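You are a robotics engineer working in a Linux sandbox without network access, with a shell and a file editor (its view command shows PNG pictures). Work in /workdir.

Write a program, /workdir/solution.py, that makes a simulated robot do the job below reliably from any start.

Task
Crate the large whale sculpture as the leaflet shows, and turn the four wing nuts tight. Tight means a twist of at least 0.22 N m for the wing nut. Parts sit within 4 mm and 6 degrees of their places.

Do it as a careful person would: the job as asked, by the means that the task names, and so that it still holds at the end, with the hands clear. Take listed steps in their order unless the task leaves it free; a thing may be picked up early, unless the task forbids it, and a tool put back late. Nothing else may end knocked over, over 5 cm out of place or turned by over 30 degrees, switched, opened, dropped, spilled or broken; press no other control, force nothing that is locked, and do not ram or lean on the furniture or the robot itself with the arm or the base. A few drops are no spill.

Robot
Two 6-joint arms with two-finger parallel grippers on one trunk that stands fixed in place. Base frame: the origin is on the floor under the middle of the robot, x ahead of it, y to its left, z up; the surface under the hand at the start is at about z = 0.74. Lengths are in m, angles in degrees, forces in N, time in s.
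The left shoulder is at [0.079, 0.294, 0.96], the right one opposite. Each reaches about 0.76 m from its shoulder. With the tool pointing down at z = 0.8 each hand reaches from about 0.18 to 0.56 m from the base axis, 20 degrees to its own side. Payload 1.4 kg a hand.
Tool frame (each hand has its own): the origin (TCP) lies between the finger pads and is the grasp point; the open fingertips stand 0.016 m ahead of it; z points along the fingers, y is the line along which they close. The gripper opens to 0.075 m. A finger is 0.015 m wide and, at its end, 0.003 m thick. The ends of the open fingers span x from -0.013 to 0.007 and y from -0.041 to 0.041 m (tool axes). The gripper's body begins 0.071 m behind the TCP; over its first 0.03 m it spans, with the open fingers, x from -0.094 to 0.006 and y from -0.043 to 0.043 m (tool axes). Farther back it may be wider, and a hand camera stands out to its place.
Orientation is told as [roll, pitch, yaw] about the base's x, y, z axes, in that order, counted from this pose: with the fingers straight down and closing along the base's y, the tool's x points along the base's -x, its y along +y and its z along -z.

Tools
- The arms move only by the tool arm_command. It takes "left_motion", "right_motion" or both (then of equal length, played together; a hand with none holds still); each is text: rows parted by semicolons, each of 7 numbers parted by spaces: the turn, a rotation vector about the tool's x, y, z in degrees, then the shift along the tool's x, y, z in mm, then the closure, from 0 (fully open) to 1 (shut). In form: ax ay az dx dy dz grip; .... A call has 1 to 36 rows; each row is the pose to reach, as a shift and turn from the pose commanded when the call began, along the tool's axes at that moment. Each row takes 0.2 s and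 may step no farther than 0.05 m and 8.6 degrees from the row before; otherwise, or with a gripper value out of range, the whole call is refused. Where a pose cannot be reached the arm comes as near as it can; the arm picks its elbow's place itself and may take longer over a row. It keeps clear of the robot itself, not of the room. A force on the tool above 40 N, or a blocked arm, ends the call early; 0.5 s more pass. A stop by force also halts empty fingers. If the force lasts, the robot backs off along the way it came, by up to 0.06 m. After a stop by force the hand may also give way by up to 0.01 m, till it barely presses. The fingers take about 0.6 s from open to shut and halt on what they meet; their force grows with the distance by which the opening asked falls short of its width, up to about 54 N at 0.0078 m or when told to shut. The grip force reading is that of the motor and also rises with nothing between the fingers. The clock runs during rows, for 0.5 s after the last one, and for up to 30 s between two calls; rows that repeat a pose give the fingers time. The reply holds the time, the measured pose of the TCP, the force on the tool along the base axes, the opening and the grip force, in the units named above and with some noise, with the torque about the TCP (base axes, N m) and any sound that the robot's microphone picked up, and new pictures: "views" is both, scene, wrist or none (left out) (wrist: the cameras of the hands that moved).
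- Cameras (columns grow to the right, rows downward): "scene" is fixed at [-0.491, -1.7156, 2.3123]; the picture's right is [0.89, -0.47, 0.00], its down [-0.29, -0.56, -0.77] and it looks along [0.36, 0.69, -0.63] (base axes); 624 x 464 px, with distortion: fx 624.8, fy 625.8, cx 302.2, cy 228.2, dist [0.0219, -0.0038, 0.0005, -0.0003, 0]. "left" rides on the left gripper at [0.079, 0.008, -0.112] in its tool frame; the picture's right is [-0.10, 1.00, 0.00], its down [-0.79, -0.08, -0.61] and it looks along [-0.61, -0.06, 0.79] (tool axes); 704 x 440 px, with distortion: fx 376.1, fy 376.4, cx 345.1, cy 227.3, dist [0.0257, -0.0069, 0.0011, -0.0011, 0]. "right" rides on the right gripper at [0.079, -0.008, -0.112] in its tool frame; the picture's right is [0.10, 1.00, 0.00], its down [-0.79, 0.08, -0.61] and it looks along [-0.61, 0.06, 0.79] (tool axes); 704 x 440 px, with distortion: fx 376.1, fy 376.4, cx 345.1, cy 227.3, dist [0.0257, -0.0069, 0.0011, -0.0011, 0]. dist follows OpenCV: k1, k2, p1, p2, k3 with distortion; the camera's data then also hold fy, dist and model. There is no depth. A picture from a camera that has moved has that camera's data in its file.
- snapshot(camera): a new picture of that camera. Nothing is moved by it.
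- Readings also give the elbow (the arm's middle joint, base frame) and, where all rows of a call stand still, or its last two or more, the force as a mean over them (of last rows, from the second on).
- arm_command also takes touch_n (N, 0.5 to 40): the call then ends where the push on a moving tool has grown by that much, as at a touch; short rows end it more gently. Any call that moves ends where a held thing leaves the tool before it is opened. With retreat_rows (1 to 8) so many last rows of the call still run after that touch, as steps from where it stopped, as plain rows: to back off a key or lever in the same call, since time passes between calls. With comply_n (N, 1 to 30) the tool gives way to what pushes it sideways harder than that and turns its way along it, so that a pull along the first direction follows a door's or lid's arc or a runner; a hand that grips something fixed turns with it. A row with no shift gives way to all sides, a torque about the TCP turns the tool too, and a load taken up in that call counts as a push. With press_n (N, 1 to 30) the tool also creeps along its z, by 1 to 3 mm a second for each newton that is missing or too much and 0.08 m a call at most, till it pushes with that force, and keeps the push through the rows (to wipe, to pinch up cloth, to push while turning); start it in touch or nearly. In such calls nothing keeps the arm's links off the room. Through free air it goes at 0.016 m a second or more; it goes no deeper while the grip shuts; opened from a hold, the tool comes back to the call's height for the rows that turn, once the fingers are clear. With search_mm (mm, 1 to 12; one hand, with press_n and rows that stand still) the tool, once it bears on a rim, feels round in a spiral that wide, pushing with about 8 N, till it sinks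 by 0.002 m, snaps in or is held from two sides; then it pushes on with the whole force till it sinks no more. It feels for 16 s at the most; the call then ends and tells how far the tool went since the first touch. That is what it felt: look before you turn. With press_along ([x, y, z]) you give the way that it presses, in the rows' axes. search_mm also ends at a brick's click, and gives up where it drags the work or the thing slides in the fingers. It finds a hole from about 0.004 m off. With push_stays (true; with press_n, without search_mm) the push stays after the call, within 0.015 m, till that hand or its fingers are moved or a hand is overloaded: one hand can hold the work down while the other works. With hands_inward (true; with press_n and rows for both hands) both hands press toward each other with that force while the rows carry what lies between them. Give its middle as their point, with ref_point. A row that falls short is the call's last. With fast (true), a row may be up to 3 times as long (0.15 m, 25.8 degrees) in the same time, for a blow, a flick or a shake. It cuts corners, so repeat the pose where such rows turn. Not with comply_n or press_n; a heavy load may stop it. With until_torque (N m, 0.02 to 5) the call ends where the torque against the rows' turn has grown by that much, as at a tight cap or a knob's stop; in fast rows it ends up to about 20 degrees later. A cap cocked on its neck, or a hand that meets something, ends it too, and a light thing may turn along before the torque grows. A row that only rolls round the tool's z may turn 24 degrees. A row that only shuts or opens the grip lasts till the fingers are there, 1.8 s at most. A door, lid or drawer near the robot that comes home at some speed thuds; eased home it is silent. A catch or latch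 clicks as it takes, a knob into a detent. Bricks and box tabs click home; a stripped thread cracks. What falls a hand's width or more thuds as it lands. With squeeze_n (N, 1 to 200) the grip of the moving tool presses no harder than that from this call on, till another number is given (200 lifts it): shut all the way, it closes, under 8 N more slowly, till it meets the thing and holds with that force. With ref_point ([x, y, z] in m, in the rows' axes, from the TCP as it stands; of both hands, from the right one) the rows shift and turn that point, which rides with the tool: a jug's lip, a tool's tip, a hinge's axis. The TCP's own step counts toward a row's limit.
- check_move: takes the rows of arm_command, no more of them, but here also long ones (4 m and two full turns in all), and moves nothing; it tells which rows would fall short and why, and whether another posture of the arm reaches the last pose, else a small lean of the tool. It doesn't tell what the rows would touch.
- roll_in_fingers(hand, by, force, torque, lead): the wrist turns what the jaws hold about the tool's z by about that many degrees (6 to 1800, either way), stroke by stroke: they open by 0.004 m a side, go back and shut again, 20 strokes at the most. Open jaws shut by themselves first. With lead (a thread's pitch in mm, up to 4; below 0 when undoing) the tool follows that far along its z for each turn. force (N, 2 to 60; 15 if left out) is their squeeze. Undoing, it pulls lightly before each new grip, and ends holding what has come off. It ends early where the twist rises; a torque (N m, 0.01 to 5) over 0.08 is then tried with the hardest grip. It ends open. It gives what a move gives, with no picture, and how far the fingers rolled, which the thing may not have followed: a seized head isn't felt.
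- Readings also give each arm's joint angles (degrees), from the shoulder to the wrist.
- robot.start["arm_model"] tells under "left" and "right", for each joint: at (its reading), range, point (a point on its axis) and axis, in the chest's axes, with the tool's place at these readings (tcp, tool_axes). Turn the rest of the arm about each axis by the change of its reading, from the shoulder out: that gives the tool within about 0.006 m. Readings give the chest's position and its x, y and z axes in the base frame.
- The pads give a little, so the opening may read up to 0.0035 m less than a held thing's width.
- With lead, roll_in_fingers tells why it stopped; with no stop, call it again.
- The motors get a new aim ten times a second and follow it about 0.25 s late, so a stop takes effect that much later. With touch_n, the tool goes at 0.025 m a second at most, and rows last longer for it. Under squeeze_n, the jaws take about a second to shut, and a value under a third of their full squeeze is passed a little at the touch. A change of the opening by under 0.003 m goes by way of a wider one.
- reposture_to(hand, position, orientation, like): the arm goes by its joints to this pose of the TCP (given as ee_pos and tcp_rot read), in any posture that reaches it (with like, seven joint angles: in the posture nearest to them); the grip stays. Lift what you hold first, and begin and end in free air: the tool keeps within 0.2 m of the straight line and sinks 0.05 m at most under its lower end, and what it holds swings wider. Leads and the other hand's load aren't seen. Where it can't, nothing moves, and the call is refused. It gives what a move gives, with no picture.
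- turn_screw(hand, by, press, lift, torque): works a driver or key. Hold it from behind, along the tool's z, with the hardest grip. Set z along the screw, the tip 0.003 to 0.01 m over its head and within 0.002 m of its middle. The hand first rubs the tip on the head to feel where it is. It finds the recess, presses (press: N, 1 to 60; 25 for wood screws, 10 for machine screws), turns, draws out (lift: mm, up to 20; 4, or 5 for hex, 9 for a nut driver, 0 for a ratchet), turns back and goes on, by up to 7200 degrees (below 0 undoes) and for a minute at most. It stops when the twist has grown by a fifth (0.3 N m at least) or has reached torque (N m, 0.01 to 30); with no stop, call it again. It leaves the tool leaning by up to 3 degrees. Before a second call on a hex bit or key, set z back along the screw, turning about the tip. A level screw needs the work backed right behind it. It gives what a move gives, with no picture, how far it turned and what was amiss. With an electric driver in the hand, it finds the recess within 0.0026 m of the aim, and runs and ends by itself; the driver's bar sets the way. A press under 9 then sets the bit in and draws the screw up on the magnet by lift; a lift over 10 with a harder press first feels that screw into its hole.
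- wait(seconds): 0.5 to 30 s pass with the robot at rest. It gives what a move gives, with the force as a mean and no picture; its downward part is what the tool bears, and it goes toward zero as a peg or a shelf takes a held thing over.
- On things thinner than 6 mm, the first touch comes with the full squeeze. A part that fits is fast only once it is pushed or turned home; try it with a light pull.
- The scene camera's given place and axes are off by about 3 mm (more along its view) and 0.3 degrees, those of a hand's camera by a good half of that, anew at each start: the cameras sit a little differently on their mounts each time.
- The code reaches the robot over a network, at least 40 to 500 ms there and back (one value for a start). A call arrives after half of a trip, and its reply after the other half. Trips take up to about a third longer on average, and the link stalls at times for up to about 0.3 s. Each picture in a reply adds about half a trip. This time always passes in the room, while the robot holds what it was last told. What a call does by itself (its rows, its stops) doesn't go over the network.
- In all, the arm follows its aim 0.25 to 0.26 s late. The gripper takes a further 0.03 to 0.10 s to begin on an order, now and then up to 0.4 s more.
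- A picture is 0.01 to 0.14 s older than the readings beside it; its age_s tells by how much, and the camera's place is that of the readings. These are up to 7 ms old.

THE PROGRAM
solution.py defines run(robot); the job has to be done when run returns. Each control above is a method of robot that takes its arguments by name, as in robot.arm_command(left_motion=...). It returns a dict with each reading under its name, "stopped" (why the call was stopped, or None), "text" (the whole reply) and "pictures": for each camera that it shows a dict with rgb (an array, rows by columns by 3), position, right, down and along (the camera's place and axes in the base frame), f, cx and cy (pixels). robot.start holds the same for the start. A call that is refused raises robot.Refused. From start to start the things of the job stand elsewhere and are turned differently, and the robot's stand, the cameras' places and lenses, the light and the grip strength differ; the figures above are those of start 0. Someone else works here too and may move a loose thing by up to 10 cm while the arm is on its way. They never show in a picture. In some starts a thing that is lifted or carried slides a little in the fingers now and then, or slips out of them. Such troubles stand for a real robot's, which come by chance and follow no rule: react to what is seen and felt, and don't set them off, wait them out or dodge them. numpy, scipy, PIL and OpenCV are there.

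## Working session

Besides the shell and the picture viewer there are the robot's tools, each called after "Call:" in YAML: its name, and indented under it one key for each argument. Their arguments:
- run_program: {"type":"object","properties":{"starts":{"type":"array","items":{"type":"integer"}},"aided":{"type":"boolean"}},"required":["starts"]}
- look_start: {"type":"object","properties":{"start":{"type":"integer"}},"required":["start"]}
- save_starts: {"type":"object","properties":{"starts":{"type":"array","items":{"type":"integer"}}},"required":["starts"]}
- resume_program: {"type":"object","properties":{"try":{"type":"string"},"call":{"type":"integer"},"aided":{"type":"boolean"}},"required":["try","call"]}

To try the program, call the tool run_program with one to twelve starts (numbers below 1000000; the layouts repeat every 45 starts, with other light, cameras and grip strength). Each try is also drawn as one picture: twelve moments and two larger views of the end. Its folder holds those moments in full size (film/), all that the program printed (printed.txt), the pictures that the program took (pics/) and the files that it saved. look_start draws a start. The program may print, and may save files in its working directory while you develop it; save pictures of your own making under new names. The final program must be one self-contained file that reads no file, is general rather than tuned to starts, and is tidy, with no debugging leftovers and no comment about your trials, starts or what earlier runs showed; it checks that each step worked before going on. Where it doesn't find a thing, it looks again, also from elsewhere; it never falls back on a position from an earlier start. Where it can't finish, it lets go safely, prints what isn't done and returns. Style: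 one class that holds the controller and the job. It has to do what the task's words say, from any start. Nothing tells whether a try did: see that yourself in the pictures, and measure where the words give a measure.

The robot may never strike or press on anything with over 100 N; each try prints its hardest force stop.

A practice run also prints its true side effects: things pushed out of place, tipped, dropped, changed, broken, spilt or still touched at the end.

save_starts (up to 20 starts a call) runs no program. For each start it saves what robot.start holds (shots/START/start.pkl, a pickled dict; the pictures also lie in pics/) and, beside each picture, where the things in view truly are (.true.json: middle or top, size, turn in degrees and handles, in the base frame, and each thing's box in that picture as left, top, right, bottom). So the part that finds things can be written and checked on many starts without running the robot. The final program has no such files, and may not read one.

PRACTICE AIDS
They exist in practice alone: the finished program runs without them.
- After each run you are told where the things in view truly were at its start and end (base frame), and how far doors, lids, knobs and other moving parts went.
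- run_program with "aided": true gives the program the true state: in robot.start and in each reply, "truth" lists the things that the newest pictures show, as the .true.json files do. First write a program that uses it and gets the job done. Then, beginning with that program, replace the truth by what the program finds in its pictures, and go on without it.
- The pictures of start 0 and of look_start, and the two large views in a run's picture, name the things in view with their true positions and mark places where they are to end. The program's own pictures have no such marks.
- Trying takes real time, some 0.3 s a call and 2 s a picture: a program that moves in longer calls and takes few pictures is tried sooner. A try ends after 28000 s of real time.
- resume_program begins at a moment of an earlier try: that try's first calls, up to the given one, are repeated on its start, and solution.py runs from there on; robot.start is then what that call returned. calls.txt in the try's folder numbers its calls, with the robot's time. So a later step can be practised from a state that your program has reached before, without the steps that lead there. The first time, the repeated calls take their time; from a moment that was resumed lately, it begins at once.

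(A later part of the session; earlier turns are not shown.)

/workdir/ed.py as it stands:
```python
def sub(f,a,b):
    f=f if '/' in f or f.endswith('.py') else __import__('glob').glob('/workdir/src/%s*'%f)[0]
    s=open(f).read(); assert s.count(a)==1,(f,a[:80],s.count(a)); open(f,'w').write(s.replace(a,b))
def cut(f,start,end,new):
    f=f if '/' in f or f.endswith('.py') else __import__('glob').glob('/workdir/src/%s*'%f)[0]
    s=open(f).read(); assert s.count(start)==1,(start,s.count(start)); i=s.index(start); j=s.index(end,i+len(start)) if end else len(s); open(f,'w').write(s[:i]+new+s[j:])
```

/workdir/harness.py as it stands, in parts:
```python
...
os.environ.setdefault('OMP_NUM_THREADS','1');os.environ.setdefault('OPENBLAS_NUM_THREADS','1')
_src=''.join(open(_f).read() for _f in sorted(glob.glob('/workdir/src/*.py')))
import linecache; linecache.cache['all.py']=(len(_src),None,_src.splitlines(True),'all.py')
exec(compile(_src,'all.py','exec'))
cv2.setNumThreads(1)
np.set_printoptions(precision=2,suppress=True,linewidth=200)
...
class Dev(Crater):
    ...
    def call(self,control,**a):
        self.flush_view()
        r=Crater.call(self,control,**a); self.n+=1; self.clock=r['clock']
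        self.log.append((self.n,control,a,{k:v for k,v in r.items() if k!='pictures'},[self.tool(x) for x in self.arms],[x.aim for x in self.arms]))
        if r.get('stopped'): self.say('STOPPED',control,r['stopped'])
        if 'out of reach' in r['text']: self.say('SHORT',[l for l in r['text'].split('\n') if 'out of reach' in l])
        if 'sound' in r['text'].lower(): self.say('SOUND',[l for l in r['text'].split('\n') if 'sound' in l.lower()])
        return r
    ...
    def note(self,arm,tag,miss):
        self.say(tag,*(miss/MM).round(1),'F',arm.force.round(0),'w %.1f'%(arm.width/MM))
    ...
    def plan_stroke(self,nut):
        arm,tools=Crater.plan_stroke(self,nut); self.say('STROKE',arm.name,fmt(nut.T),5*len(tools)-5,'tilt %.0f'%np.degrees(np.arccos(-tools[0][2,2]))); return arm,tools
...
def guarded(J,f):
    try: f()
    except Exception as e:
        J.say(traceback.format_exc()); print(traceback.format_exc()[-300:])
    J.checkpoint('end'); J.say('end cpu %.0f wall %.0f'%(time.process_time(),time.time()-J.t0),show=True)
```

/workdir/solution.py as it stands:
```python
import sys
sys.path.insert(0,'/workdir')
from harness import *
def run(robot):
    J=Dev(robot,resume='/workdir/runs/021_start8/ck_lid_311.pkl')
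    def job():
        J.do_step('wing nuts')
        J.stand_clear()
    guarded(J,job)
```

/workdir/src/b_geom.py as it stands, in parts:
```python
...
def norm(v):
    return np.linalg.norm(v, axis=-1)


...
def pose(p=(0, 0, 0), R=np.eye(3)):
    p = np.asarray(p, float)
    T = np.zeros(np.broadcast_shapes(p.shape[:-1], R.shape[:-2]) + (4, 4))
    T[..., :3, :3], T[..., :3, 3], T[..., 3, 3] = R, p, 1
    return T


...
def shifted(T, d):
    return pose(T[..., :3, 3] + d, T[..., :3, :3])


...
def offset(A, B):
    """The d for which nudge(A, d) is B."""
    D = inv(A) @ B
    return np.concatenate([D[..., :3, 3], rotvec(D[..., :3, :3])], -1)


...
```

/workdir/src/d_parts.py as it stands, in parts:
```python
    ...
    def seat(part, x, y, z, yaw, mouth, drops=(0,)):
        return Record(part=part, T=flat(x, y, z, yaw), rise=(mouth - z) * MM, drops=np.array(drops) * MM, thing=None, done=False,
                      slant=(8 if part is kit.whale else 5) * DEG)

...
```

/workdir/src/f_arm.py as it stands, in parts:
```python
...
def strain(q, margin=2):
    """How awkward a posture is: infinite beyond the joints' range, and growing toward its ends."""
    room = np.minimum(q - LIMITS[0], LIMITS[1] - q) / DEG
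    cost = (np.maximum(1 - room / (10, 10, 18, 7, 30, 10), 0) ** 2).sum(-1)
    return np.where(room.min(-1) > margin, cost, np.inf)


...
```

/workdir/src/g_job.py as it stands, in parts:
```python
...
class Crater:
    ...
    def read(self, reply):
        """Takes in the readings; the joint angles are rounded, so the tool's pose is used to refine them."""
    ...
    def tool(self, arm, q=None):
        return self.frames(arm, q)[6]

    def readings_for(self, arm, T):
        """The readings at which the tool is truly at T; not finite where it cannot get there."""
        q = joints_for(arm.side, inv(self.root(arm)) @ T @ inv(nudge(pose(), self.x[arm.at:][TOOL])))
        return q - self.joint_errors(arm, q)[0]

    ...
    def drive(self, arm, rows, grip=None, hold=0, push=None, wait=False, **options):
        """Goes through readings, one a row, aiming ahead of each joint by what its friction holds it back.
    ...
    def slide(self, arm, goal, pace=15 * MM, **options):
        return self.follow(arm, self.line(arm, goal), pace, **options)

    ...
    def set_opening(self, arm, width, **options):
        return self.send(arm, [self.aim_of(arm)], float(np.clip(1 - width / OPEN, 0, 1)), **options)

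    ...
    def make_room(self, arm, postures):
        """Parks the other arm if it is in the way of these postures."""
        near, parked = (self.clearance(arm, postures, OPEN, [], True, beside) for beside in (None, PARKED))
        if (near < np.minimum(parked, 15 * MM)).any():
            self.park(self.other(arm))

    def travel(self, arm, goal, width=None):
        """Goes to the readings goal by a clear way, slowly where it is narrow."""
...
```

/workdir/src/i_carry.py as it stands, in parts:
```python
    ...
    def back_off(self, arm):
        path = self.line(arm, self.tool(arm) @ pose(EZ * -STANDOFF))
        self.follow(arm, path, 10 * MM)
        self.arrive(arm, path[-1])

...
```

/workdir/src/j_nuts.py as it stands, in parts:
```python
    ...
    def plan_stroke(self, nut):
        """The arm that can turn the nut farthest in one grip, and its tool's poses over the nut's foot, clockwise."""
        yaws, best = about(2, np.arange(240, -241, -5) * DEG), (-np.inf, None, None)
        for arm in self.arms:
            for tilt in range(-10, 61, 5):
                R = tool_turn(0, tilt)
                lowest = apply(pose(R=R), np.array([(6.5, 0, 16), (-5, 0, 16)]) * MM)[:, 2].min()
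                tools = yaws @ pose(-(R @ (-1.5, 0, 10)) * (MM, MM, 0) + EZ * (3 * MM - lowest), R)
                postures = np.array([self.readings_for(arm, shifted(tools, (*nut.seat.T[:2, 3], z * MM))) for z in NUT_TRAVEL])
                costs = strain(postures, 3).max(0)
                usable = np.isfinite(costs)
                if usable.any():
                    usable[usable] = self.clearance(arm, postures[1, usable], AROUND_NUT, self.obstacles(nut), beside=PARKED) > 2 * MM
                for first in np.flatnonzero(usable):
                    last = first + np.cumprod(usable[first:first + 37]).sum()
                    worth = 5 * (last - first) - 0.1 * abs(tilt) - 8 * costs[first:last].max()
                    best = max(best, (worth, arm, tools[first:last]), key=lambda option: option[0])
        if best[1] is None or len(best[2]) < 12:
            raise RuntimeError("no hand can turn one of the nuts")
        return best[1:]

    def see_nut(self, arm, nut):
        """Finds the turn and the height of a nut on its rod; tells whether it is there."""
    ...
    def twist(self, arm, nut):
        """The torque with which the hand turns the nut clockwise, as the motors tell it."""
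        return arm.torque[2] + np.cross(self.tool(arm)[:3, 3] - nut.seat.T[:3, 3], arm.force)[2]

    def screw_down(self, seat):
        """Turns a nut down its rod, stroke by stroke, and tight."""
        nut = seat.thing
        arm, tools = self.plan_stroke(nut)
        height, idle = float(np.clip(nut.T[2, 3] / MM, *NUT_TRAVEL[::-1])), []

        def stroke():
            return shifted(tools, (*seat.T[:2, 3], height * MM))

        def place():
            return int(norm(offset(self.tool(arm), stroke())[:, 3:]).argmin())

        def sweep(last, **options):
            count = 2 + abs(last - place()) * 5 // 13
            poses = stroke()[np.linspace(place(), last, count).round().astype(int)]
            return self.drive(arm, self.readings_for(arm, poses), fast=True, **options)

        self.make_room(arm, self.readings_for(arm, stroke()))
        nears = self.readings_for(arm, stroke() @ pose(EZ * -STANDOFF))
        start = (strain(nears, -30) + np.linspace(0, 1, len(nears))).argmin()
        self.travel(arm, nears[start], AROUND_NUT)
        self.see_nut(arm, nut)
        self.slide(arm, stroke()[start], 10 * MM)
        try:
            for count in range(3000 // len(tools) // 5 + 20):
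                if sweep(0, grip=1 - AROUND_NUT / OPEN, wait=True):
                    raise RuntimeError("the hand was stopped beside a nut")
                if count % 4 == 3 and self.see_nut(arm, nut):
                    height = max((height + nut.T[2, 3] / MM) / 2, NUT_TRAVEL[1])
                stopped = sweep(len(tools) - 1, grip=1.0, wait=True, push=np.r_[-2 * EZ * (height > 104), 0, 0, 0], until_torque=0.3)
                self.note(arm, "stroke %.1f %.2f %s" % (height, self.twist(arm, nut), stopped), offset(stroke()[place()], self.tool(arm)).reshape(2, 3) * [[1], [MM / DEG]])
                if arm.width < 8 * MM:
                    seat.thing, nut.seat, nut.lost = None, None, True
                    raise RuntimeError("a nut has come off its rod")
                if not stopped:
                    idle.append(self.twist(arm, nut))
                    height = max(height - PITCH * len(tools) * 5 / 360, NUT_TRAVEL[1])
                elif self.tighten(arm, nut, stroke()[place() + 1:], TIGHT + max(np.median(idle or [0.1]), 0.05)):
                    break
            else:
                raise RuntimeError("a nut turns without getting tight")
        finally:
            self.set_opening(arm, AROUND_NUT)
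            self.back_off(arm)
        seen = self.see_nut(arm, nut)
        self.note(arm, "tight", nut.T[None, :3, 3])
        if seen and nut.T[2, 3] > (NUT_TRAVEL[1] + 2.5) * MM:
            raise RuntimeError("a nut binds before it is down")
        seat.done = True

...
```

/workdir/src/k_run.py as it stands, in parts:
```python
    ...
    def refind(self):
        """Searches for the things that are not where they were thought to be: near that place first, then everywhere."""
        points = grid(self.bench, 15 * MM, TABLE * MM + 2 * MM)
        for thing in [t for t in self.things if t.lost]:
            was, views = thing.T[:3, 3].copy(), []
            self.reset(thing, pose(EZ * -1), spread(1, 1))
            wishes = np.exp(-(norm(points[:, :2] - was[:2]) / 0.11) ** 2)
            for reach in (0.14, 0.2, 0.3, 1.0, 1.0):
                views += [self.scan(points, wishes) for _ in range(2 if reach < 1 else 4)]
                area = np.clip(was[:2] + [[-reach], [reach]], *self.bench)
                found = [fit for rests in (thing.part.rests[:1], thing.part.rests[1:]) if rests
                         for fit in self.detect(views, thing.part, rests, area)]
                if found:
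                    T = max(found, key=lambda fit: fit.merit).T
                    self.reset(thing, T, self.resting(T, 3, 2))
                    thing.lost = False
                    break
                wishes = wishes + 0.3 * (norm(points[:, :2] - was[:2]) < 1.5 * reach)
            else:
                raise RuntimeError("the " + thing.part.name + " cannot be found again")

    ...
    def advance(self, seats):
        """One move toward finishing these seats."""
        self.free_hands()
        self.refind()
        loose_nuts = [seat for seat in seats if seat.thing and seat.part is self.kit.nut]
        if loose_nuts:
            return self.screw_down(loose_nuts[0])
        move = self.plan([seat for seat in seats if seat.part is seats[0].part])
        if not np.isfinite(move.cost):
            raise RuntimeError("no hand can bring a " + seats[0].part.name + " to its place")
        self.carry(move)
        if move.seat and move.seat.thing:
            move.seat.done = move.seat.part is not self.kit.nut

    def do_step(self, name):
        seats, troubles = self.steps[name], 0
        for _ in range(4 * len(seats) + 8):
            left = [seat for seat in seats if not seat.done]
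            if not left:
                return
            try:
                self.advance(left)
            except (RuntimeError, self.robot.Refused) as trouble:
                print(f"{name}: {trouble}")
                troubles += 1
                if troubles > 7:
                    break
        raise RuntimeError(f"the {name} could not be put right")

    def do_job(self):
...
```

View /workdir/tmp/a.png

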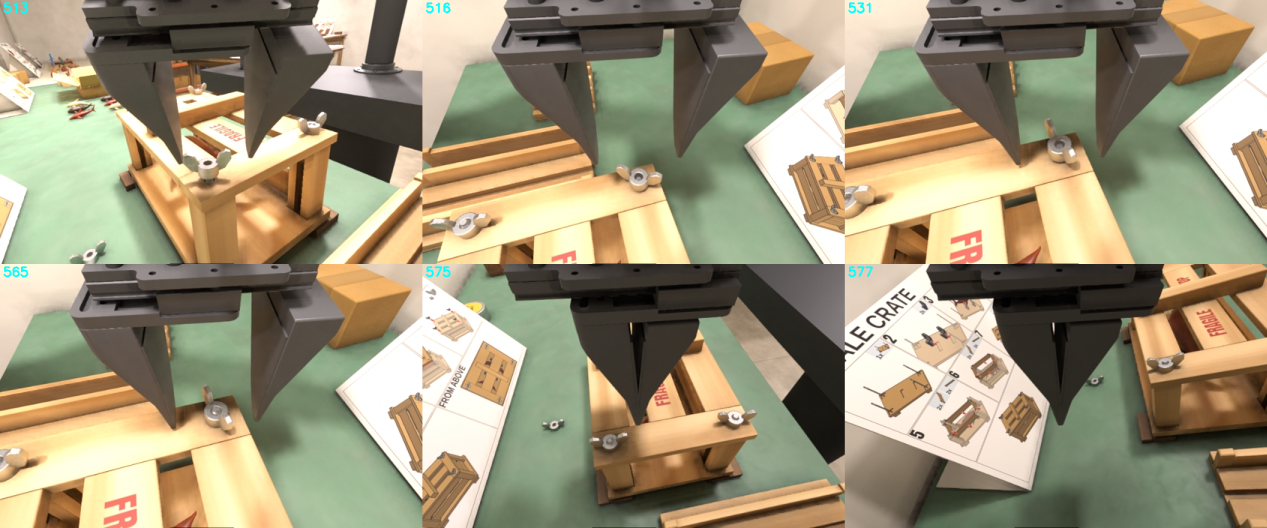

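```bash
cd /workdir && python - <<'EOF'
from ed import *
sub('j_','usable[first:first + 37]','usable[first:first + 34]')
cut('j_','''    def screw_down(self, seat):''',None,'''    def screw_down(self, seat):
        """Turns a nut down its rod, stroke by stroke, and tight."""
        nut = seat.thing
        arm, tools = self.plan_stroke(nut)
        height, idle, snug, end = float(np.clip(nut.T[2, 3] / MM, *NUT_TRAVEL[::-1])), [0.07], False, len(tools) - 1

        def stroke():
            return shifted(tools, (*seat.T[:2, 3], height * MM))

        def place():
            return int(norm(offset(self.tool(arm), stroke())[:, 3:]).argmin())

        def sweep(last, pace, **options):
            places = np.linspace(place(), last, 2 + abs(last - place()) * 5 // pace)
            postures = self.readings_for(arm, stroke())
            rows = np.stack([np.interp(places, np.arange(end + 1), joint) for joint in postures.T], 1)
            return self.drive(arm, rows, wait=True, **options)

        self.make_room(arm, self.readings_for(arm, stroke()))
        nears = self.readings_for(arm, stroke() @ pose(EZ * -STANDOFF))
        start = (strain(nears, -30) + np.linspace(0, 1, len(nears))).argmin()
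        self.travel(arm, nears[start], AROUND_NUT)
        self.see_nut(arm, nut)
        self.slide(arm, stroke()[start], 10 * MM)
        try:
            for count in range(3200 // (5 * end) + 4):
                if sweep(0, 18, grip=1 - AROUND_NUT / OPEN, fast=True):
                    raise RuntimeError("the hand was stopped beside a nut")
                if count % 4 == 3 and self.see_nut(arm, nut):
                    height = max((height + nut.T[2, 3] / MM) / 2, NUT_TRAVEL[1])
                stopped = sweep(0 if snug else end, 8, grip=1.0, push=np.r_[-2 * EZ * (height > 104), 0, 0, 0], until_torque=0.25)
                self.note(arm, "stroke %.1f %.2f %s" % (height, self.twist(arm, nut), bool(stopped)), offset(stroke()[place()], self.tool(arm)).reshape(2, 3) * [[1], [MM / DEG]])
                if arm.width < 8 * MM:
                    break
                if snug or stopped or self.twist(arm, nut) > np.median(idle) + 0.17:
                    snug = height < NUT_TRAVEL[1] + 2
                    if self.tighten(arm, nut, stroke()[place() + 1:], TIGHT + max(np.median(idle), 0.05)):
                        seat.done = True
                        break
                else:
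                    idle.append(self.twist(arm, nut))
                height = max(height - PITCH * end * 5 / 360, NUT_TRAVEL[1])
        finally:
            self.set_opening(arm, AROUND_NUT)
            self.back_off(arm)
        seen = self.see_nut(arm, nut)
        self.note(arm, "tight", nut.T[None, :3, 3])
        if not seen and not seat.done:
            seat.thing, nut.seat, nut.lost = None, None, True
            raise RuntimeError("a nut has come off its rod")
        seat.done = seat.done and not (seen and nut.T[2, 3] > (NUT_TRAVEL[1] + 2.5) * MM)
        if not seat.done:
            raise RuntimeError("a nut is not yet down and tight")

    def tighten(self, arm, nut, tools, wanted):
        """Turns the gripped nut on through these tool poses till the twist stays above what is wanted."""
        for T in [None, *tools]:
            if T is not None:
                self.drive(arm, [self.readings_for(arm, T)], hold=1, push=0.0)
                self.note(arm, "twist %.2f of %.2f" % (self.twist(arm, nut), wanted), offset(T, self.tool(arm)).reshape(2, 3) * [[1], [MM / DEG]])
            if self.twist(arm, nut) > wanted and arm.width > 8 * MM:
                self.call("wait", seconds=0.5)
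                if self.twist(arm, nut) > wanted - 0.05:
                    return True
        return False
''')
sub('k_','''                raise RuntimeError("the " + thing.part.name + " cannot be found again")''','''                raise LookupError("the " + thing.part.name + " cannot be found again")''')
sub('k_','''        except (RuntimeError, self.robot.Refused) as trouble:
            print("Giving up:", trouble)''','''        except (RuntimeError, LookupError, self.robot.Refused) as trouble:
            print("Giving up:", trouble)''')
sub('k_','''raise RuntimeError("no hand can bring a "''','''raise LookupError("no hand can bring a "''')
EOF
cat > build.py <<'EOF'
import sys,glob
src=''.join(open(f).read() for f in sorted(glob.glob('/workdir/src/*.py')))
mode=sys.argv[1]
if mode=='dev':
    h=open('/workdir/harness.py').read(); h=h[h.index('cv2.setNumThreads'):]
    src=src[:src.index('def run(robot):')]+'import pickle,time,io,traceback\n'+h+'\ndef run(robot):\n    J=Dev(robot); guarded(J,J.do_job)\n'
elif mode=='resume':
    src='''import sys
sys.path.insert(0,'/workdir')
from harness import *
def run(robot):
    J=Dev(robot,resume='/workdir/runs/%s')
    def job():
        %s
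    guarded(J,job)
'''%(sys.argv[2],sys.argv[3] if len(sys.argv)>3 else 'J.survey=lambda:None; J.do_job()')
open('/workdir/solution.py','w').write(src)
EOF
python build.py dev && python -c "import solution" && cat tools_lay.py | head -30; ls shots | tr '\n' ' '; python tools_lay.py 2>/dev/null | head -3
```

```text
import json,glob,pickle,numpy as np
def things(i):
    out=[]
    for c in ['scene','left','right']:
        for t in json.load(open(f'shots/{i}/pics/000_{c}.true.json'))['things']:
            if not any(o['name']==t['name'] and o['centre']==t['centre'] for o in out): out.append(t)
    return out
if __name__=='__main__':
    names=set()
    for i in list(range(45)):
        T=things(i)
        for t in T: names.add((t['name'],tuple(t['size']),tuple(k for k in t)))
        s=pickle.load(open(f'shots/{i}/start.pkl','rb'))
        f=lambda n:' '.join(f"({t['centre'][0]:.2f},{t['centre'][1]:.2f},{t['yaw']:.0f}{'' if not t['tilt'] else ' TILT%d'%t['tilt']})" for t in T if t['name']==n)
        print(i,'cam',s['pictures']['scene']['position'].round(2),s['pictures']['scene']['rgb'].shape[:2],round(s['pictures']['scene']['f']),'chest',s['chest position'],s['pictures']['left']['rgb'].shape[:2],round(s['pictures']['left']['f']))
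        print('   P',f('corner post'),'| C',f('foam cradle'),'| W',f('large whale sculpture'),'| L',f('crate lid'))
    for n in names: print(n)
0 1 10 11 12 13 14 15 16 17 18 19 2 20 21 22 23 24 25 26 27 28 29 3 30 31 32 33 34 35 36 37 38 39 4 40 41 42 43 44 45 46 5 6 7 8 9 90 0 cam [-0.49 -1.72  2.31] (464, 624) 625 chest [0.0, 0.0002, 0.9601] (440, 704) 376
   P (0.22,-0.19,0 TILT82) (0.26,-0.32,-165) (0.23,-0.09,-15) (0.50,-0.26,44) | C (0.52,0.05,-131) (0.53,-0.06,141) | W (0.52,0.32,130) | L (0.37,-0.54,0)
1 cam [ 0.05 -0.91  1.53] (464, 624) 571 chest [0.0, 0.0, 0.96] (440, 704) 376
```

Call:
run_program:
  starts: [45,46,47,48,49,50,52,54,56,59,60,66]

```text
start 45: the program ran to its end; ended at 202 s after 59 calls; force stops 0; side effects: none; picture: runs/031_start45/film.png
truly, at the start (base frame, m): foam cradle middle [0.523, 0.049, 0.758], turned -131.0 degrees; foam cradle middle [0.533, -0.057, 0.758], turned 141.0 degrees; large whale sculpture middle [0.522, 0.321, 0.761], turned 130.0 degrees; corner post middle [0.22, -0.189, 0.761], turned 0.0 degrees; corner post middle [0.259, -0.316, 0.787], turned -165.0 degrees; corner post middle [0.234, -0.094, 0.787], turned -15.0 degrees; corner post middle [0.497, -0.261, 0.787], turned 44.0 degrees; long slat middle [0.29, 0.24, 0.768], turned -3.0 degrees; long slat middle [0.288, 0.206, 0.768], turned -3.0 degrees; long slat middle [0.286, 0.173, 0.768], turned -3.0 degrees; long slat middle [0.285, 0.139, 0.768], turned -3.0 degrees; short slat middle [0.278, 0.417, 0.768], turned 22.0 degrees; short slat middle [0.291, 0.386, 0.768], turned 22.0 degrees; short slat middle [0.304, 0.354, 0.768], turned 22.0 degrees; short slat middle [0.316, 0.323, 0.768], turned 22.0 degrees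; crate lid middle [0.367, -0.54, 0.756], turned 0.0 degrees
truly, at the end (base frame, m): foam cradle middle [0.523, 0.049, 0.758], turned -131.0 degrees; foam cradle middle [0.533, -0.057, 0.758], turned 141.0 degrees; large whale sculpture middle [0.522, 0.321, 0.761], turned 130.0 degrees; corner post middle [0.22, -0.189, 0.761], turned 0.0 degrees; corner post middle [0.259, -0.316, 0.787], turned -165.0 degrees; corner post middle [0.234, -0.094, 0.787], turned -15.0 degrees; corner post middle [0.497, -0.261, 0.787], turned 44.0 degrees; long slat middle [0.29, 0.24, 0.768], turned -3.0 degrees; long slat middle [0.288, 0.206, 0.768], turned -3.0 degrees; long slat middle [0.286, 0.173, 0.768], turned -3.0 degrees; long slat middle [0.285, 0.139, 0.768], turned -3.0 degrees; short slat middle [0.278, 0.417, 0.768], turned 22.0 degrees; short slat middle [0.291, 0.386, 0.768], turned 22.0 degrees; short slat middle [0.304, 0.354, 0.768], turned 22.0 degrees; short slat middle [0.316, 0.323, 0.768], turned 22.0 degrees; crate lid middle [0.367, -0.54, 0.756], turned 0.0 degrees
Giving up: not found: post
Not done: cradles, whale, posts, lower slats, upper slats, lid, wing nuts
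[59 201] end cpu 62 wall 280

start 46: the program ran to its end; ended at 263 s after 127 calls; force stops 0; side effects: none; picture: runs/031_start46/film.png
truly, at the start (base frame, m): foam cradle middle [0.517, -0.397, 0.758], turned -135.0 degrees; foam cradle middle [0.538, -0.072, 0.758], turned 78.0 degrees; large whale sculpture middle [0.541, 0.097, 0.761], turned -169.0 degrees; corner post middle [0.278, -0.2, 0.787], turned 169.0 degrees; corner post middle [0.343, -0.349, 0.787], turned 6.0 degrees; corner post middle [0.225, -0.24, 0.787], turned -3.0 degrees; corner post middle [0.283, -0.373, 0.787], turned 163.0 degrees; long slat middle [0.314, 0.141, 0.768], turned -2.0 degrees; long slat middle [0.312, 0.108, 0.768], turned -2.0 degrees; long slat middle [0.311, 0.074, 0.768], turned -2.0 degrees; long slat middle [0.31, 0.04, 0.768], turned -2.0 degrees; short slat middle [0.334, 0.315, 0.768], turned 19.0 degrees; short slat middle [0.345, 0.283, 0.768], turned 19.0 degrees; short slat middle [0.355, 0.251, 0.768], turned 19.0 degrees; short slat middle [0.366, 0.218, 0.768], turned 19.0 degrees; crate lid middle [0.461, -0.561, 0.756], turned -4.0 degrees
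truly, at the end (base frame, m): foam cradle middle [0.409, -0.227, 0.779], turned 180.0 degrees; foam cradle middle [0.409, -0.141, 0.779], turned -1.0 degrees; large whale sculpture middle [0.541, 0.097, 0.761], turned -169.0 degrees; corner post middle [0.278, -0.2, 0.787], turned 169.0 degrees; corner post middle [0.343, -0.349, 0.787], turned 6.0 degrees; corner post middle [0.225, -0.24, 0.787], turned -3.0 degrees; corner post middle [0.283, -0.373, 0.787], turned 163.0 degrees; long slat middle [0.314, 0.141, 0.768], turned -2.0 degrees; long slat middle [0.312, 0.108, 0.768], turned -2.0 degrees; long slat middle [0.311, 0.074, 0.768], turned -2.0 degrees; long slat middle [0.31, 0.04, 0.768], turned -2.0 degrees; short slat middle [0.366, 0.218, 0.768], turned 19.0 degrees; crate lid middle [0.461, -0.561, 0.756], turned -4.0 degrees; wing nut middle [0.282, -0.019, 0.749], turned 162.0 degrees; wing nut middle [0.562, 0.0, 0.749], turned -33.0 degrees; wing nut middle [0.283, -0.46, 0.749], turned 62.0 degrees
Giving up: the cradle cannot be found again
Not done: cradles, whale, posts, lower slats, upper slats, lid, wing nuts
[127 263] end cpu 47 wall 332

start 47: the program ran to its end; ended at 176 s after 84 calls; force stops 0; side effects: none; picture: runs/031_start47/film.png
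truly, at the start (base frame, m): foam cradle middle [0.632, -0.163, 0.758], turned -172.0 degrees; foam cradle middle [0.704, -0.122, 0.758], turned -102.0 degrees; large whale sculpture middle [0.6, 0.168, 0.761], turned 44.0 degrees; corner post middle [0.65, -0.22, 0.787], turned -64.0 degrees; corner post middle [0.541, -0.39, 0.787], turned 78.0 degrees; corner post middle [0.304, -0.233, 0.787], turned 170.0 degrees; corner post middle [0.648, -0.08, 0.787], turned 16.0 degrees; long slat middle [0.366, 0.144, 0.768], turned 1.0 degrees; long slat middle [0.367, 0.11, 0.768], turned 1.0 degrees; long slat middle [0.367, 0.076, 0.768], turned 1.0 degrees; long slat middle [0.368, 0.042, 0.768], turned 1.0 degrees; short slat middle [0.336, 0.335, 0.768], turned 13.0 degrees; short slat middle [0.344, 0.302, 0.768], turned 13.0 degrees; short slat middle [0.352, 0.269, 0.768], turned 13.0 degrees; short slat middle [0.359, 0.235, 0.768], turned 13.0 degrees; crate lid middle [0.561, -0.564, 0.756], turned 175.0 degrees
truly, at the end (base frame, m): foam cradle middle [0.459, -0.14, 0.779], turned 179.0 degrees; foam cradle middle [0.704, -0.122, 0.758], turned -102.0 degrees; large whale sculpture middle [0.6, 0.168, 0.761], turned 44.0 degrees; corner post middle [0.65, -0.22, 0.787], turned -64.0 degrees; corner post middle [0.541, -0.39, 0.787], turned 78.0 degrees; corner post middle [0.304, -0.233, 0.787], turned 170.0 degrees; corner post middle [0.648, -0.08, 0.787], turned 16.0 degrees; long slat middle [0.366, 0.144, 0.768], turned 1.0 degrees; long slat middle [0.367, 0.11, 0.768], turned 1.0 degrees; long slat middle [0.367, 0.076, 0.768], turned 1.0 degrees; long slat middle [0.368, 0.042, 0.768], turned 1.0 degrees; short slat middle [0.352, 0.269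, 0.768], turned 13.0 degrees; short slat middle [0.359, 0.235, 0.768], turned 13.0 degrees; crate lid middle [0.561, -0.564, 0.756], turned 175.0 degrees; wing nut middle [0.388, -0.383, 0.749], turned 10.0 degrees; wing nut middle [0.294, -0.115, 0.749], turned 2.0 degrees
Giving up: the cradle cannot be found again
Not done: cradles, whale, posts, lower slats, upper slats, lid, wing nuts
[84 176] end cpu 34 wall 247

start 48: the program ran to its end; ended at 1240 s after 609 calls; force stops 0; side effects: none; picture: runs/031_start48/film.png
truly, at the start (base frame, m): foam cradle middle [0.573, -0.148, 0.758], turned 25.0 degrees; foam cradle middle [0.555, -0.075, 0.758], turned 59.0 degrees; large whale sculpture middle [0.569, 0.064, 0.761], turned -169.0 degrees; corner post middle [0.287, -0.275, 0.787], turned 153.0 degrees; corner post middle [0.424, -0.353, 0.787], turned -130.0 degrees; corner post middle [0.517, -0.35, 0.787], turned 71.0 degrees; corner post middle [0.241, -0.424, 0.787], turned -150.0 degrees; long slat middle [0.344, 0.138, 0.768], turned 0.0 degrees; long slat middle [0.344, 0.104, 0.768], turned 0.0 degrees; long slat middle [0.344, 0.07, 0.768], turned 0.0 degrees; long slat middle [0.344, 0.036, 0.768], turned 0.0 degrees; short slat middle [0.375, 0.319, 0.768], turned -18.0 degrees; short slat middle [0.365, 0.287, 0.768], turned -18.0 degrees; short slat middle [0.354, 0.255, 0.768], turned -18.0 degrees; short slat middle [0.343, 0.223, 0.768], turned -18.0 degrees; crate lid middle [0.485, -0.54, 0.756], turned 2.0 degrees
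truly, at the end (base frame, m): foam cradle middle [0.41, -0.14, 0.779], turned 0.0 degrees; foam cradle middle [0.41, -0.226, 0.779], turned 0.0 degrees; large whale sculpture middle [0.41, -0.161, 0.802], turned -90.0 degrees; corner post middle [0.346, -0.28, 0.808], turned 0.0 degrees; corner post middle [0.347, -0.044, 0.808], turned -91.0 degrees; corner post middle [0.473, -0.28, 0.808], turned 90.0 degrees; corner post middle [0.473, -0.044, 0.808], turned -179.0 degrees; long slat middle [0.306, -0.334, 0.744], turned 4.0 degrees; long slat middle [0.473, -0.162, 0.833], turned 90.0 degrees; long slat middle [0.473, -0.162, 0.788], turned -90.0 degrees; long slat middle [0.347, -0.162, 0.788], turned -90.0 degrees; short slat middle [0.41, -0.28, 0.788], turned -179.0 degrees; short slat middle [0.493, 0.071, 0.744], turned -90.0 degrees; short slat middle [0.411, -0.044, 0.788], turned 0.0 degrees; short slat middle [0.411, -0.044, 0.833], turned 0.0 degrees; crate lid middle [0.485, -0.54, 0.756], turned 2.0 degrees
lower slats: the short slat does not go into its place
lower slats: the short slat does not go into its place
lower slats: the hand met something on its way to the short slat
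Giving up: no hand can bring a short slat to its place
Not done: lower slats, upper slats, lid, wing nuts
[609 1240] end cpu 136 wall 1697

start 49: the program ran to its end; ended at 492 s after 236 calls; force stops 0; side effects: crate cradle is still touched; picture: runs/031_start49/film.png
truly, at the start (base frame, m): foam cradle middle [0.639, -0.202, 0.758], turned -104.0 degrees; foam cradle middle [0.52, -0.288, 0.758], turned 167.0 degrees; large whale sculpture middle [0.675, 0.162, 0.761], turned 12.0 degrees; corner post middle [0.379, -0.366, 0.787], turned -31.0 degrees; corner post middle [0.44, -0.274, 0.787], turned 110.0 degrees; corner post middle [0.677, -0.116, 0.787], turned -80.0 degrees; corner post middle [0.694, 0.028, 0.787], turned 25.0 degrees; long slat middle [0.455, 0.228, 0.768], turned -2.0 degrees; long slat middle [0.454, 0.194, 0.768], turned -2.0 degrees; long slat middle [0.453, 0.16, 0.768], turned -2.0 degrees; long slat middle [0.451, 0.126, 0.768], turned -2.0 degrees; short slat middle [0.417, 0.43, 0.768], turned 3.0 degrees; short slat middle [0.419, 0.396, 0.768], turned 3.0 degrees; short slat middle [0.421, 0.362, 0.768], turned 3.0 degrees; short slat middle [0.423, 0.328, 0.768], turned 3.0 degrees; crate lid middle [0.572, -0.478, 0.756], turned 2.0 degrees
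truly, at the end (base frame, m): foam cradle middle [0.234, -0.327, 1.063], turned 175.0 degrees; foam cradle middle [0.51, -0.127, 0.779], turned -180.0 degrees; large whale sculpture middle [0.675, 0.162, 0.761], turned 12.0 degrees; corner post middle [0.379, -0.366, 0.787], turned -31.0 degrees; corner post middle [0.44, -0.274, 0.787], turned 110.0 degrees; corner post middle [0.677, -0.116, 0.787], turned -80.0 degrees; corner post middle [0.694, 0.028, 0.787], turned 25.0 degrees; long slat middle [0.455, 0.228, 0.768], turned -2.0 degrees; long slat middle [0.454, 0.194, 0.768], turned -2.0 degrees; long slat middle [0.453, 0.16, 0.768], turned -2.0 degrees; long slat middle [0.451, 0.126, 0.768], turned -2.0 degrees; short slat middle [0.421, 0.362, 0.768], turned 3.0 degrees; short slat middle [0.423, 0.328, 0.768], turned 3.0 degrees; crate lid middle [0.572, -0.478, 0.756], turned 2.0 degrees; wing nut middle [0.371, -0.139, 0.749], turned -89.0 degrees; wing nut middle [0.592, -0.248, 0.749], turned 106.0 degrees
cradles: the cradle does not go into its place
cradles: the cradle does not go into its place
cradles: there is no room to put the cradle down
cradles: there is no room to put the cradle down
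cradles: there is no room to put the cradle down
cradles: there is no room to put the cradle down
cradles: there is no room to put the cradle down
cradles: there is no room to put the cradle down
Giving up: the cradles could not be put right
Standing clear: there is no room to put the cradle down
Not done: cradles, whale, posts, lower slats, upper slats, lid, wing nuts
[236 492] end cpu 34 wall 576

start 50: the program ran to its end; ended at 153 s after 55 calls; force stops 0; side effects: none; picture: runs/031_start50/film.png
truly, at the start (base frame, m): foam cradle middle [0.572, -0.201, 0.758], turned -139.0 degrees; foam cradle middle [0.569, -0.298, 0.758], turned -11.0 degrees; large whale sculpture middle [0.517, 0.297, 0.761], turned -85.0 degrees; corner post middle [0.226, -0.35, 0.787], turned 44.0 degrees; corner post middle [0.461, -0.314, 0.787], turned 81.0 degrees; corner post middle [0.349, -0.317, 0.787], turned 167.0 degrees; corner post middle [0.253, -0.264, 0.787], turned -73.0 degrees; long slat middle [0.326, 0.184, 0.768], turned 4.0 degrees; long slat middle [0.328, 0.15, 0.768], turned 4.0 degrees; long slat middle [0.331, 0.116, 0.768], turned 4.0 degrees; long slat middle [0.333, 0.083, 0.768], turned 4.0 degrees; short slat middle [0.264, 0.366, 0.768], turned 16.0 degrees; short slat middle [0.273, 0.334, 0.768], turned 16.0 degrees; short slat middle [0.282, 0.301, 0.768], turned 16.0 degrees; short slat middle [0.291, 0.268, 0.768], turned 16.0 degrees; crate lid middle [0.477, -0.537, 0.756], turned 91.0 degrees
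truly, at the end (base frame, m): foam cradle middle [0.572, -0.201, 0.758], turned -139.0 degrees; foam cradle middle [0.569, -0.298, 0.758], turned -11.0 degrees; large whale sculpture middle [0.517, 0.297, 0.761], turned -85.0 degrees; corner post middle [0.226, -0.35, 0.787], turned 44.0 degrees; corner post middle [0.461, -0.314, 0.787], turned 81.0 degrees; corner post middle [0.349, -0.317, 0.787], turned 167.0 degrees; corner post middle [0.253, -0.264, 0.787], turned -73.0 degrees; long slat middle [0.326, 0.184, 0.768], turned 4.0 degrees; long slat middle [0.328, 0.15, 0.768], turned 4.0 degrees; long slat middle [0.331, 0.116, 0.768], turned 4.0 degrees; long slat middle [0.333, 0.083, 0.768], turned 4.0 degrees; short slat middle [0.264, 0.366, 0.768], turned 16.0 degrees; short slat middle [0.273, 0.334, 0.768], turned 16.0 degrees; short slat middle [0.282, 0.301, 0.768], turned 16.0 degrees; short slat middle [0.291, 0.268, 0.768], turned 16.0 degrees; crate lid middle [0.477, -0.537, 0.756], turned 91.0 degrees
Giving up: not found: nut
Not done: cradles, whale, posts, lower slats, upper slats, lid, wing nuts
[55 153] end cpu 37 wall 216

start 52: the program ran to its end; ended at 166 s after 83 calls; force stops 0; side effects: none; picture: runs/031_start52/film.png
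truly, at the start (base frame, m): foam cradle middle [0.586, 0.155, 0.758], turned 105.0 degrees; foam cradle middle [0.623, -0.034, 0.758], turned -82.0 degrees; large whale sculpture middle [0.628, 0.326, 0.761], turned -22.0 degrees; corner post middle [0.503, -0.21, 0.787], turned -33.0 degrees; corner post middle [0.306, -0.102, 0.787], turned -180.0 degrees; corner post middle [0.609, -0.173, 0.787], turned -91.0 degrees; corner post middle [0.584, -0.236, 0.787], turned -9.0 degrees; long slat middle [0.382, 0.284, 0.768], turned -2.0 degrees; long slat middle [0.381, 0.25, 0.768], turned -2.0 degrees; long slat middle [0.38, 0.216, 0.768], turned -2.0 degrees; long slat middle [0.379, 0.182, 0.768], turned -2.0 degrees; short slat middle [0.345, 0.487, 0.768], turned 6.0 degrees; short slat middle [0.349, 0.454, 0.768], turned 6.0 degrees; short slat middle [0.352, 0.42, 0.768], turned 6.0 degrees; short slat middle [0.356, 0.386, 0.768], turned 6.0 degrees; crate lid middle [0.527, -0.43, 0.756], turned 104.0 degrees
truly, at the end (base frame, m): foam cradle middle [0.586, 0.155, 0.758], turned 105.0 degrees; foam cradle middle [0.459, 0.005, 0.781], turned 0.0 degrees; large whale sculpture middle [0.628, 0.326, 0.761], turned -22.0 degrees; corner post middle [0.503, -0.21, 0.787], turned -33.0 degrees; corner post middle [0.306, -0.102, 0.787], turned -180.0 degrees; corner post middle [0.609, -0.173, 0.787], turned -91.0 degrees; corner post middle [0.584, -0.236, 0.787], turned -9.0 degrees; long slat middle [0.382, 0.284, 0.768], turned -2.0 degrees; long slat middle [0.381, 0.25, 0.768], turned -2.0 degrees; long slat middle [0.38, 0.216, 0.768], turned -2.0 degrees; long slat middle [0.379, 0.182, 0.768], turned -2.0 degrees; short slat middle [0.345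, 0.487, 0.768], turned 6.0 degrees; short slat middle [0.349, 0.454, 0.768], turned 6.0 degrees; short slat middle [0.352, 0.42, 0.768], turned 6.0 degrees; short slat middle [0.356, 0.386, 0.768], turned 6.0 degrees; crate lid middle [0.527, -0.43, 0.756], turned 104.0 degrees
Giving up: the cradle cannot be found again
Not done: cradles, whale, posts, lower slats, upper slats, lid, wing nuts
[83 166] end cpu 38 wall 250

start 54: the program ran to its end; ended at 1221 s after 693 calls; force stops 0; side effects: none; picture: runs/031_start54/film.png
truly, at the start (base frame, m): foam cradle middle [0.531, 0.186, 0.758], turned 92.0 degrees; foam cradle middle [0.584, -0.004, 0.758], turned 114.0 degrees; large whale sculpture middle [0.566, 0.338, 0.761], turned -106.0 degrees; corner post middle [0.262, -0.18, 0.787], turned 165.0 degrees; corner post middle [0.527, -0.163, 0.787], turned 78.0 degrees; corner post middle [0.41, -0.261, 0.787], turned -178.0 degrees; corner post middle [0.653, -0.266, 0.787], turned 35.0 degrees; long slat middle [0.334, 0.231, 0.768], turned 9.0 degrees; long slat middle [0.339, 0.198, 0.768], turned 9.0 degrees; long slat middle [0.344, 0.164, 0.768], turned 9.0 degrees; long slat middle [0.35, 0.13, 0.768], turned 9.0 degrees; short slat middle [0.329, 0.414, 0.768], turned 17.0 degrees; short slat middle [0.338, 0.381, 0.768], turned 17.0 degrees; short slat middle [0.348, 0.349, 0.768], turned 17.0 degrees; short slat middle [0.358, 0.316, 0.768], turned 17.0 degrees; crate lid middle [0.383, -0.475, 0.756], turned 171.0 degrees
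truly, at the end (base frame, m): foam cradle middle [0.408, -0.126, 0.779], turned 0.0 degrees; foam cradle middle [0.408, -0.039, 0.779], turned 180.0 degrees; large whale sculpture middle [0.408, -0.061, 0.802], turned -90.0 degrees; corner post middle [0.471, 0.057, 0.808], turned 180.0 degrees; corner post middle [0.345, -0.18, 0.808], turned 0.0 degrees; corner post middle [0.345, 0.056, 0.808], turned -92.0 degrees; corner post middle [0.471, -0.179, 0.808], turned 90.0 degrees; long slat middle [0.48, 0.268, 0.762], turned -75.0 degrees; long slat middle [0.551, 0.267, 0.744], turned -73.0 degrees; long slat middle [0.47, -0.06, 0.788], turned -90.0 degrees; long slat middle [0.345, -0.062, 0.788], turned -90.0 degrees; short slat middle [0.33, 0.412, 0.768], turned 16.0 degrees; short slat middle [0.339, 0.38, 0.768], turned 16.0 degrees; short slat middle [0.408, -0.18, 0.788], turned -180.0 degrees; short slat middle [0.407, 0.057, 0.788], turned 0.0 degrees; crate lid middle [0.383, -0.475, 0.756], turned 171.0 degrees
cradles: the cradle does not go into its place
cradles: the cradle does not go into its place
lower slats: the long slat does not go into its place
upper slats: the long slat does not go into its place
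upper slats: the long slat does not go into its place
Giving up: no hand can bring a long slat to its place
Not done: upper slats, lid, wing nuts
[693 1221] end cpu 127 wall 1635

start 56: the program ran to its end; ended at 349 s after 162 calls; force stops 0; side effects: none; picture: runs/031_start56/film.png
truly, at the start (base frame, m): foam cradle middle [0.656, 0.03, 0.758], turned -93.0 degrees; foam cradle middle [0.617, -0.093, 0.758], turned -55.0 degrees; large whale sculpture middle [0.632, 0.221, 0.761], turned -169.0 degrees; corner post middle [0.28, -0.298, 0.787], turned 123.0 degrees; corner post middle [0.271, -0.176, 0.787], turned 106.0 degrees; corner post middle [0.605, -0.18, 0.787], turned 114.0 degrees; corner post middle [0.632, -0.302, 0.787], turned 153.0 degrees; long slat middle [0.377, 0.18, 0.768], turned 2.0 degrees; long slat middle [0.378, 0.146, 0.768], turned 2.0 degrees; long slat middle [0.379, 0.112, 0.768], turned 2.0 degrees; long slat middle [0.38, 0.078, 0.768], turned 2.0 degrees; short slat middle [0.379, 0.368, 0.768], turned 6.0 degrees; short slat middle [0.383, 0.334, 0.768], turned 6.0 degrees; short slat middle [0.386, 0.3, 0.768], turned 6.0 degrees; short slat middle [0.389, 0.266, 0.768], turned 6.0 degrees; crate lid middle [0.421, -0.536, 0.756], turned -151.0 degrees
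truly, at the end (base frame, m): foam cradle middle [0.459, -0.177, 0.779], turned 180.0 degrees; foam cradle middle [0.459, -0.09, 0.779], turned 0.0 degrees; large whale sculpture middle [0.459, -0.111, 0.802], turned -90.0 degrees; corner post middle [0.28, -0.298, 0.787], turned 123.0 degrees; corner post middle [0.271, -0.176, 0.787], turned 106.0 degrees; corner post middle [0.605, -0.18, 0.787], turned 114.0 degrees; corner post middle [0.632, -0.302, 0.787], turned 153.0 degrees; long slat middle [0.377, 0.18, 0.768], turned 2.0 degrees; long slat middle [0.378, 0.146, 0.768], turned 2.0 degrees; long slat middle [0.379, 0.112, 0.768], turned 2.0 degrees; long slat middle [0.38, 0.078, 0.768], turned 2.0 degrees; short slat middle [0.379, 0.368, 0.768], turned 6.0 degrees; short slat middle [0.383, 0.334, 0.768], turned 6.0 degrees; short slat middle [0.386, 0.3, 0.768], turned 6.0 degrees; short slat middle [0.389, 0.266, 0.768], turned 6.0 degrees; crate lid middle [0.421, -0.536, 0.756], turned -151.0 degrees
Giving up: the whale cannot be found again
Not done: whale, posts, lower slats, upper slats, lid, wing nuts
[162 349] end cpu 33 wall 376

start 59: the program ran to its end; ended at 221 s after 95 calls; force stops 0; side effects: none; picture: runs/031_start59/film.png
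truly, at the start (base frame, m): foam cradle middle [0.563, -0.117, 0.758], turned -86.0 degrees; foam cradle middle [0.49, -0.3, 0.758], turned 13.0 degrees; large whale sculpture middle [0.619, 0.294, 0.761], turned -110.0 degrees; corner post middle [0.285, -0.071, 0.787], turned 48.0 degrees; corner post middle [0.56, -0.231, 0.787], turned 172.0 degrees; corner post middle [0.56, -0.049, 0.787], turned 76.0 degrees; corner post middle [0.619, -0.29, 0.787], turned -118.0 degrees; long slat middle [0.331, 0.228, 0.768], turned 6.0 degrees; long slat middle [0.335, 0.194, 0.768], turned 6.0 degrees; long slat middle [0.338, 0.161, 0.768], turned 6.0 degrees; long slat middle [0.341, 0.127, 0.768], turned 6.0 degrees; short slat middle [0.441, 0.41, 0.768], turned -5.0 degrees; short slat middle [0.439, 0.376, 0.768], turned -5.0 degrees; short slat middle [0.436, 0.342, 0.768], turned -5.0 degrees; short slat middle [0.433, 0.308, 0.768], turned -5.0 degrees; crate lid middle [0.495, -0.425, 0.756], turned -178.0 degrees
truly, at the end (base frame, m): foam cradle middle [0.563, -0.117, 0.758], turned -86.0 degrees; foam cradle middle [0.409, -0.127, 0.779], turned 0.0 degrees; large whale sculpture middle [0.619, 0.294, 0.761], turned -110.0 degrees; corner post middle [0.285, -0.071, 0.787], turned 48.0 degrees; corner post middle [0.56, -0.231, 0.787], turned 172.0 degrees; corner post middle [0.56, -0.049, 0.787], turned 76.0 degrees; corner post middle [0.619, -0.29, 0.787], turned -118.0 degrees; long slat middle [0.331, 0.228, 0.768], turned 6.0 degrees; long slat middle [0.335, 0.194, 0.768], turned 6.0 degrees; long slat middle [0.338, 0.161, 0.768], turned 6.0 degrees; long slat middle [0.341, 0.127, 0.768], turned 6.0 degrees; short slat middle [0.441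, 0.41, 0.768], turned -5.0 degrees; short slat middle [0.439, 0.376, 0.768], turned -5.0 degrees; short slat middle [0.436, 0.342, 0.768], turned -5.0 degrees; short slat middle [0.433, 0.308, 0.768], turned -5.0 degrees; crate lid middle [0.495, -0.425, 0.756], turned -178.0 degrees
Giving up: the cradle cannot be found again
Not done: cradles, whale, posts, lower slats, upper slats, lid, wing nuts
[95 221] end cpu 56 wall 301

start 60: the program ran to its end; ended at 158 s after 58 calls; force stops 0; side effects: none; picture: runs/031_start60/film.png
truly, at the start (base frame, m): foam cradle middle [0.49, 0.068, 0.758], turned -180.0 degrees; foam cradle middle [0.478, -0.358, 0.758], turned -119.0 degrees; large whale sculpture middle [0.62, 0.201, 0.761], turned 136.0 degrees; corner post middle [0.246, -0.184, 0.787], turned 13.0 degrees; corner post middle [0.361, -0.368, 0.787], turned 69.0 degrees; corner post middle [0.228, -0.486, 0.787], turned 46.0 degrees; corner post middle [0.641, -0.262, 0.787], turned 9.0 degrees; long slat middle [0.313, 0.139, 0.768], turned 0.0 degrees; long slat middle [0.314, 0.105, 0.768], turned 0.0 degrees; long slat middle [0.314, 0.071, 0.768], turned 0.0 degrees; long slat middle [0.314, 0.037, 0.768], turned 0.0 degrees; short slat middle [0.288, 0.325, 0.768], turned -5.0 degrees; short slat middle [0.285, 0.291, 0.768], turned -5.0 degrees; short slat middle [0.282, 0.257, 0.768], turned -5.0 degrees; short slat middle [0.279, 0.223, 0.768], turned -5.0 degrees; crate lid middle [0.47, -0.531, 0.756], turned -169.0 degrees
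truly, at the end (base frame, m): foam cradle middle [0.49, 0.068, 0.758], turned -180.0 degrees; foam cradle middle [0.478, -0.358, 0.758], turned -119.0 degrees; large whale sculpture middle [0.62, 0.201, 0.761], turned 136.0 degrees; corner post middle [0.246, -0.184, 0.787], turned 13.0 degrees; corner post middle [0.361, -0.368, 0.787], turned 69.0 degrees; corner post middle [0.228, -0.486, 0.787], turned 46.0 degrees; corner post middle [0.641, -0.262, 0.787], turned 9.0 degrees; long slat middle [0.313, 0.139, 0.768], turned 0.0 degrees; long slat middle [0.314, 0.105, 0.768], turned 0.0 degrees; long slat middle [0.314, 0.071, 0.768], turned 0.0 degrees; long slat middle [0.314, 0.037, 0.768], turned 0.0 degrees; short slat middle [0.282, 0.257, 0.768], turned -5.0 degrees; short slat middle [0.279, 0.223, 0.768], turned -5.0 degrees; crate lid middle [0.47, -0.531, 0.756], turned -169.0 degrees; wing nut middle [0.276, -0.09, 0.749], turned 103.0 degrees; wing nut middle [0.19, -0.25, 0.749], turned 79.0 degrees
Giving up: not found: nut
Not done: cradles, whale, posts, lower slats, upper slats, lid, wing nuts
[58 158] end cpu 26 wall 207

start 66: the program ran to its end; ended at 156 s after 55 calls; force stops 0; side effects: none; picture: runs/031_start66/film.png
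truly, at the start (base frame, m): foam cradle middle [0.58, 0.147, 0.758], turned 59.0 degrees; foam cradle middle [0.549, -0.1, 0.758], turned -112.0 degrees; large whale sculpture middle [0.655, 0.37, 0.761], turned -94.0 degrees; corner post middle [0.581, 0.018, 0.787], turned -145.0 degrees; corner post middle [0.528, -0.429, 0.787], turned 20.0 degrees; corner post middle [0.47, -0.249, 0.787], turned -148.0 degrees; corner post middle [0.311, -0.188, 0.787], turned 39.0 degrees; long slat middle [0.344, 0.288, 0.768], turned 0.0 degrees; long slat middle [0.344, 0.254, 0.768], turned 0.0 degrees; long slat middle [0.344, 0.22, 0.768], turned 0.0 degrees; long slat middle [0.344, 0.186, 0.768], turned 0.0 degrees; short slat middle [0.329, 0.476, 0.768], turned 34.0 degrees; short slat middle [0.348, 0.447, 0.768], turned 34.0 degrees; short slat middle [0.367, 0.419, 0.768], turned 34.0 degrees; short slat middle [0.386, 0.391, 0.768], turned 34.0 degrees; crate lid middle [0.335, -0.464, 0.756], turned 167.0 degrees
truly, at the end (base frame, m): foam cradle middle [0.58, 0.147, 0.758], turned 59.0 degrees; foam cradle middle [0.549, -0.1, 0.758], turned -112.0 degrees; large whale sculpture middle [0.655, 0.37, 0.761], turned -94.0 degrees; corner post middle [0.581, 0.018, 0.787], turned -145.0 degrees; corner post middle [0.528, -0.429, 0.787], turned 20.0 degrees; corner post middle [0.47, -0.249, 0.787], turned -148.0 degrees; corner post middle [0.311, -0.188, 0.787], turned 39.0 degrees; long slat middle [0.344, 0.288, 0.768], turned 0.0 degrees; long slat middle [0.344, 0.254, 0.768], turned 0.0 degrees; long slat middle [0.344, 0.22, 0.768], turned 0.0 degrees; long slat middle [0.344, 0.186, 0.768], turned 0.0 degrees; short slat middle [0.329, 0.476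, 0.768], turned 34.0 degrees; short slat middle [0.348, 0.447, 0.768], turned 34.0 degrees; short slat middle [0.367, 0.419, 0.768], turned 34.0 degrees; short slat middle [0.386, 0.391, 0.768], turned 34.0 degrees; crate lid middle [0.335, -0.464, 0.756], turned 167.0 degrees
Giving up: not found: nut
Not done: cradles, whale, posts, lower slats, upper slats, lid, wing nuts
[55 156] end cpu 42 wall 229
```

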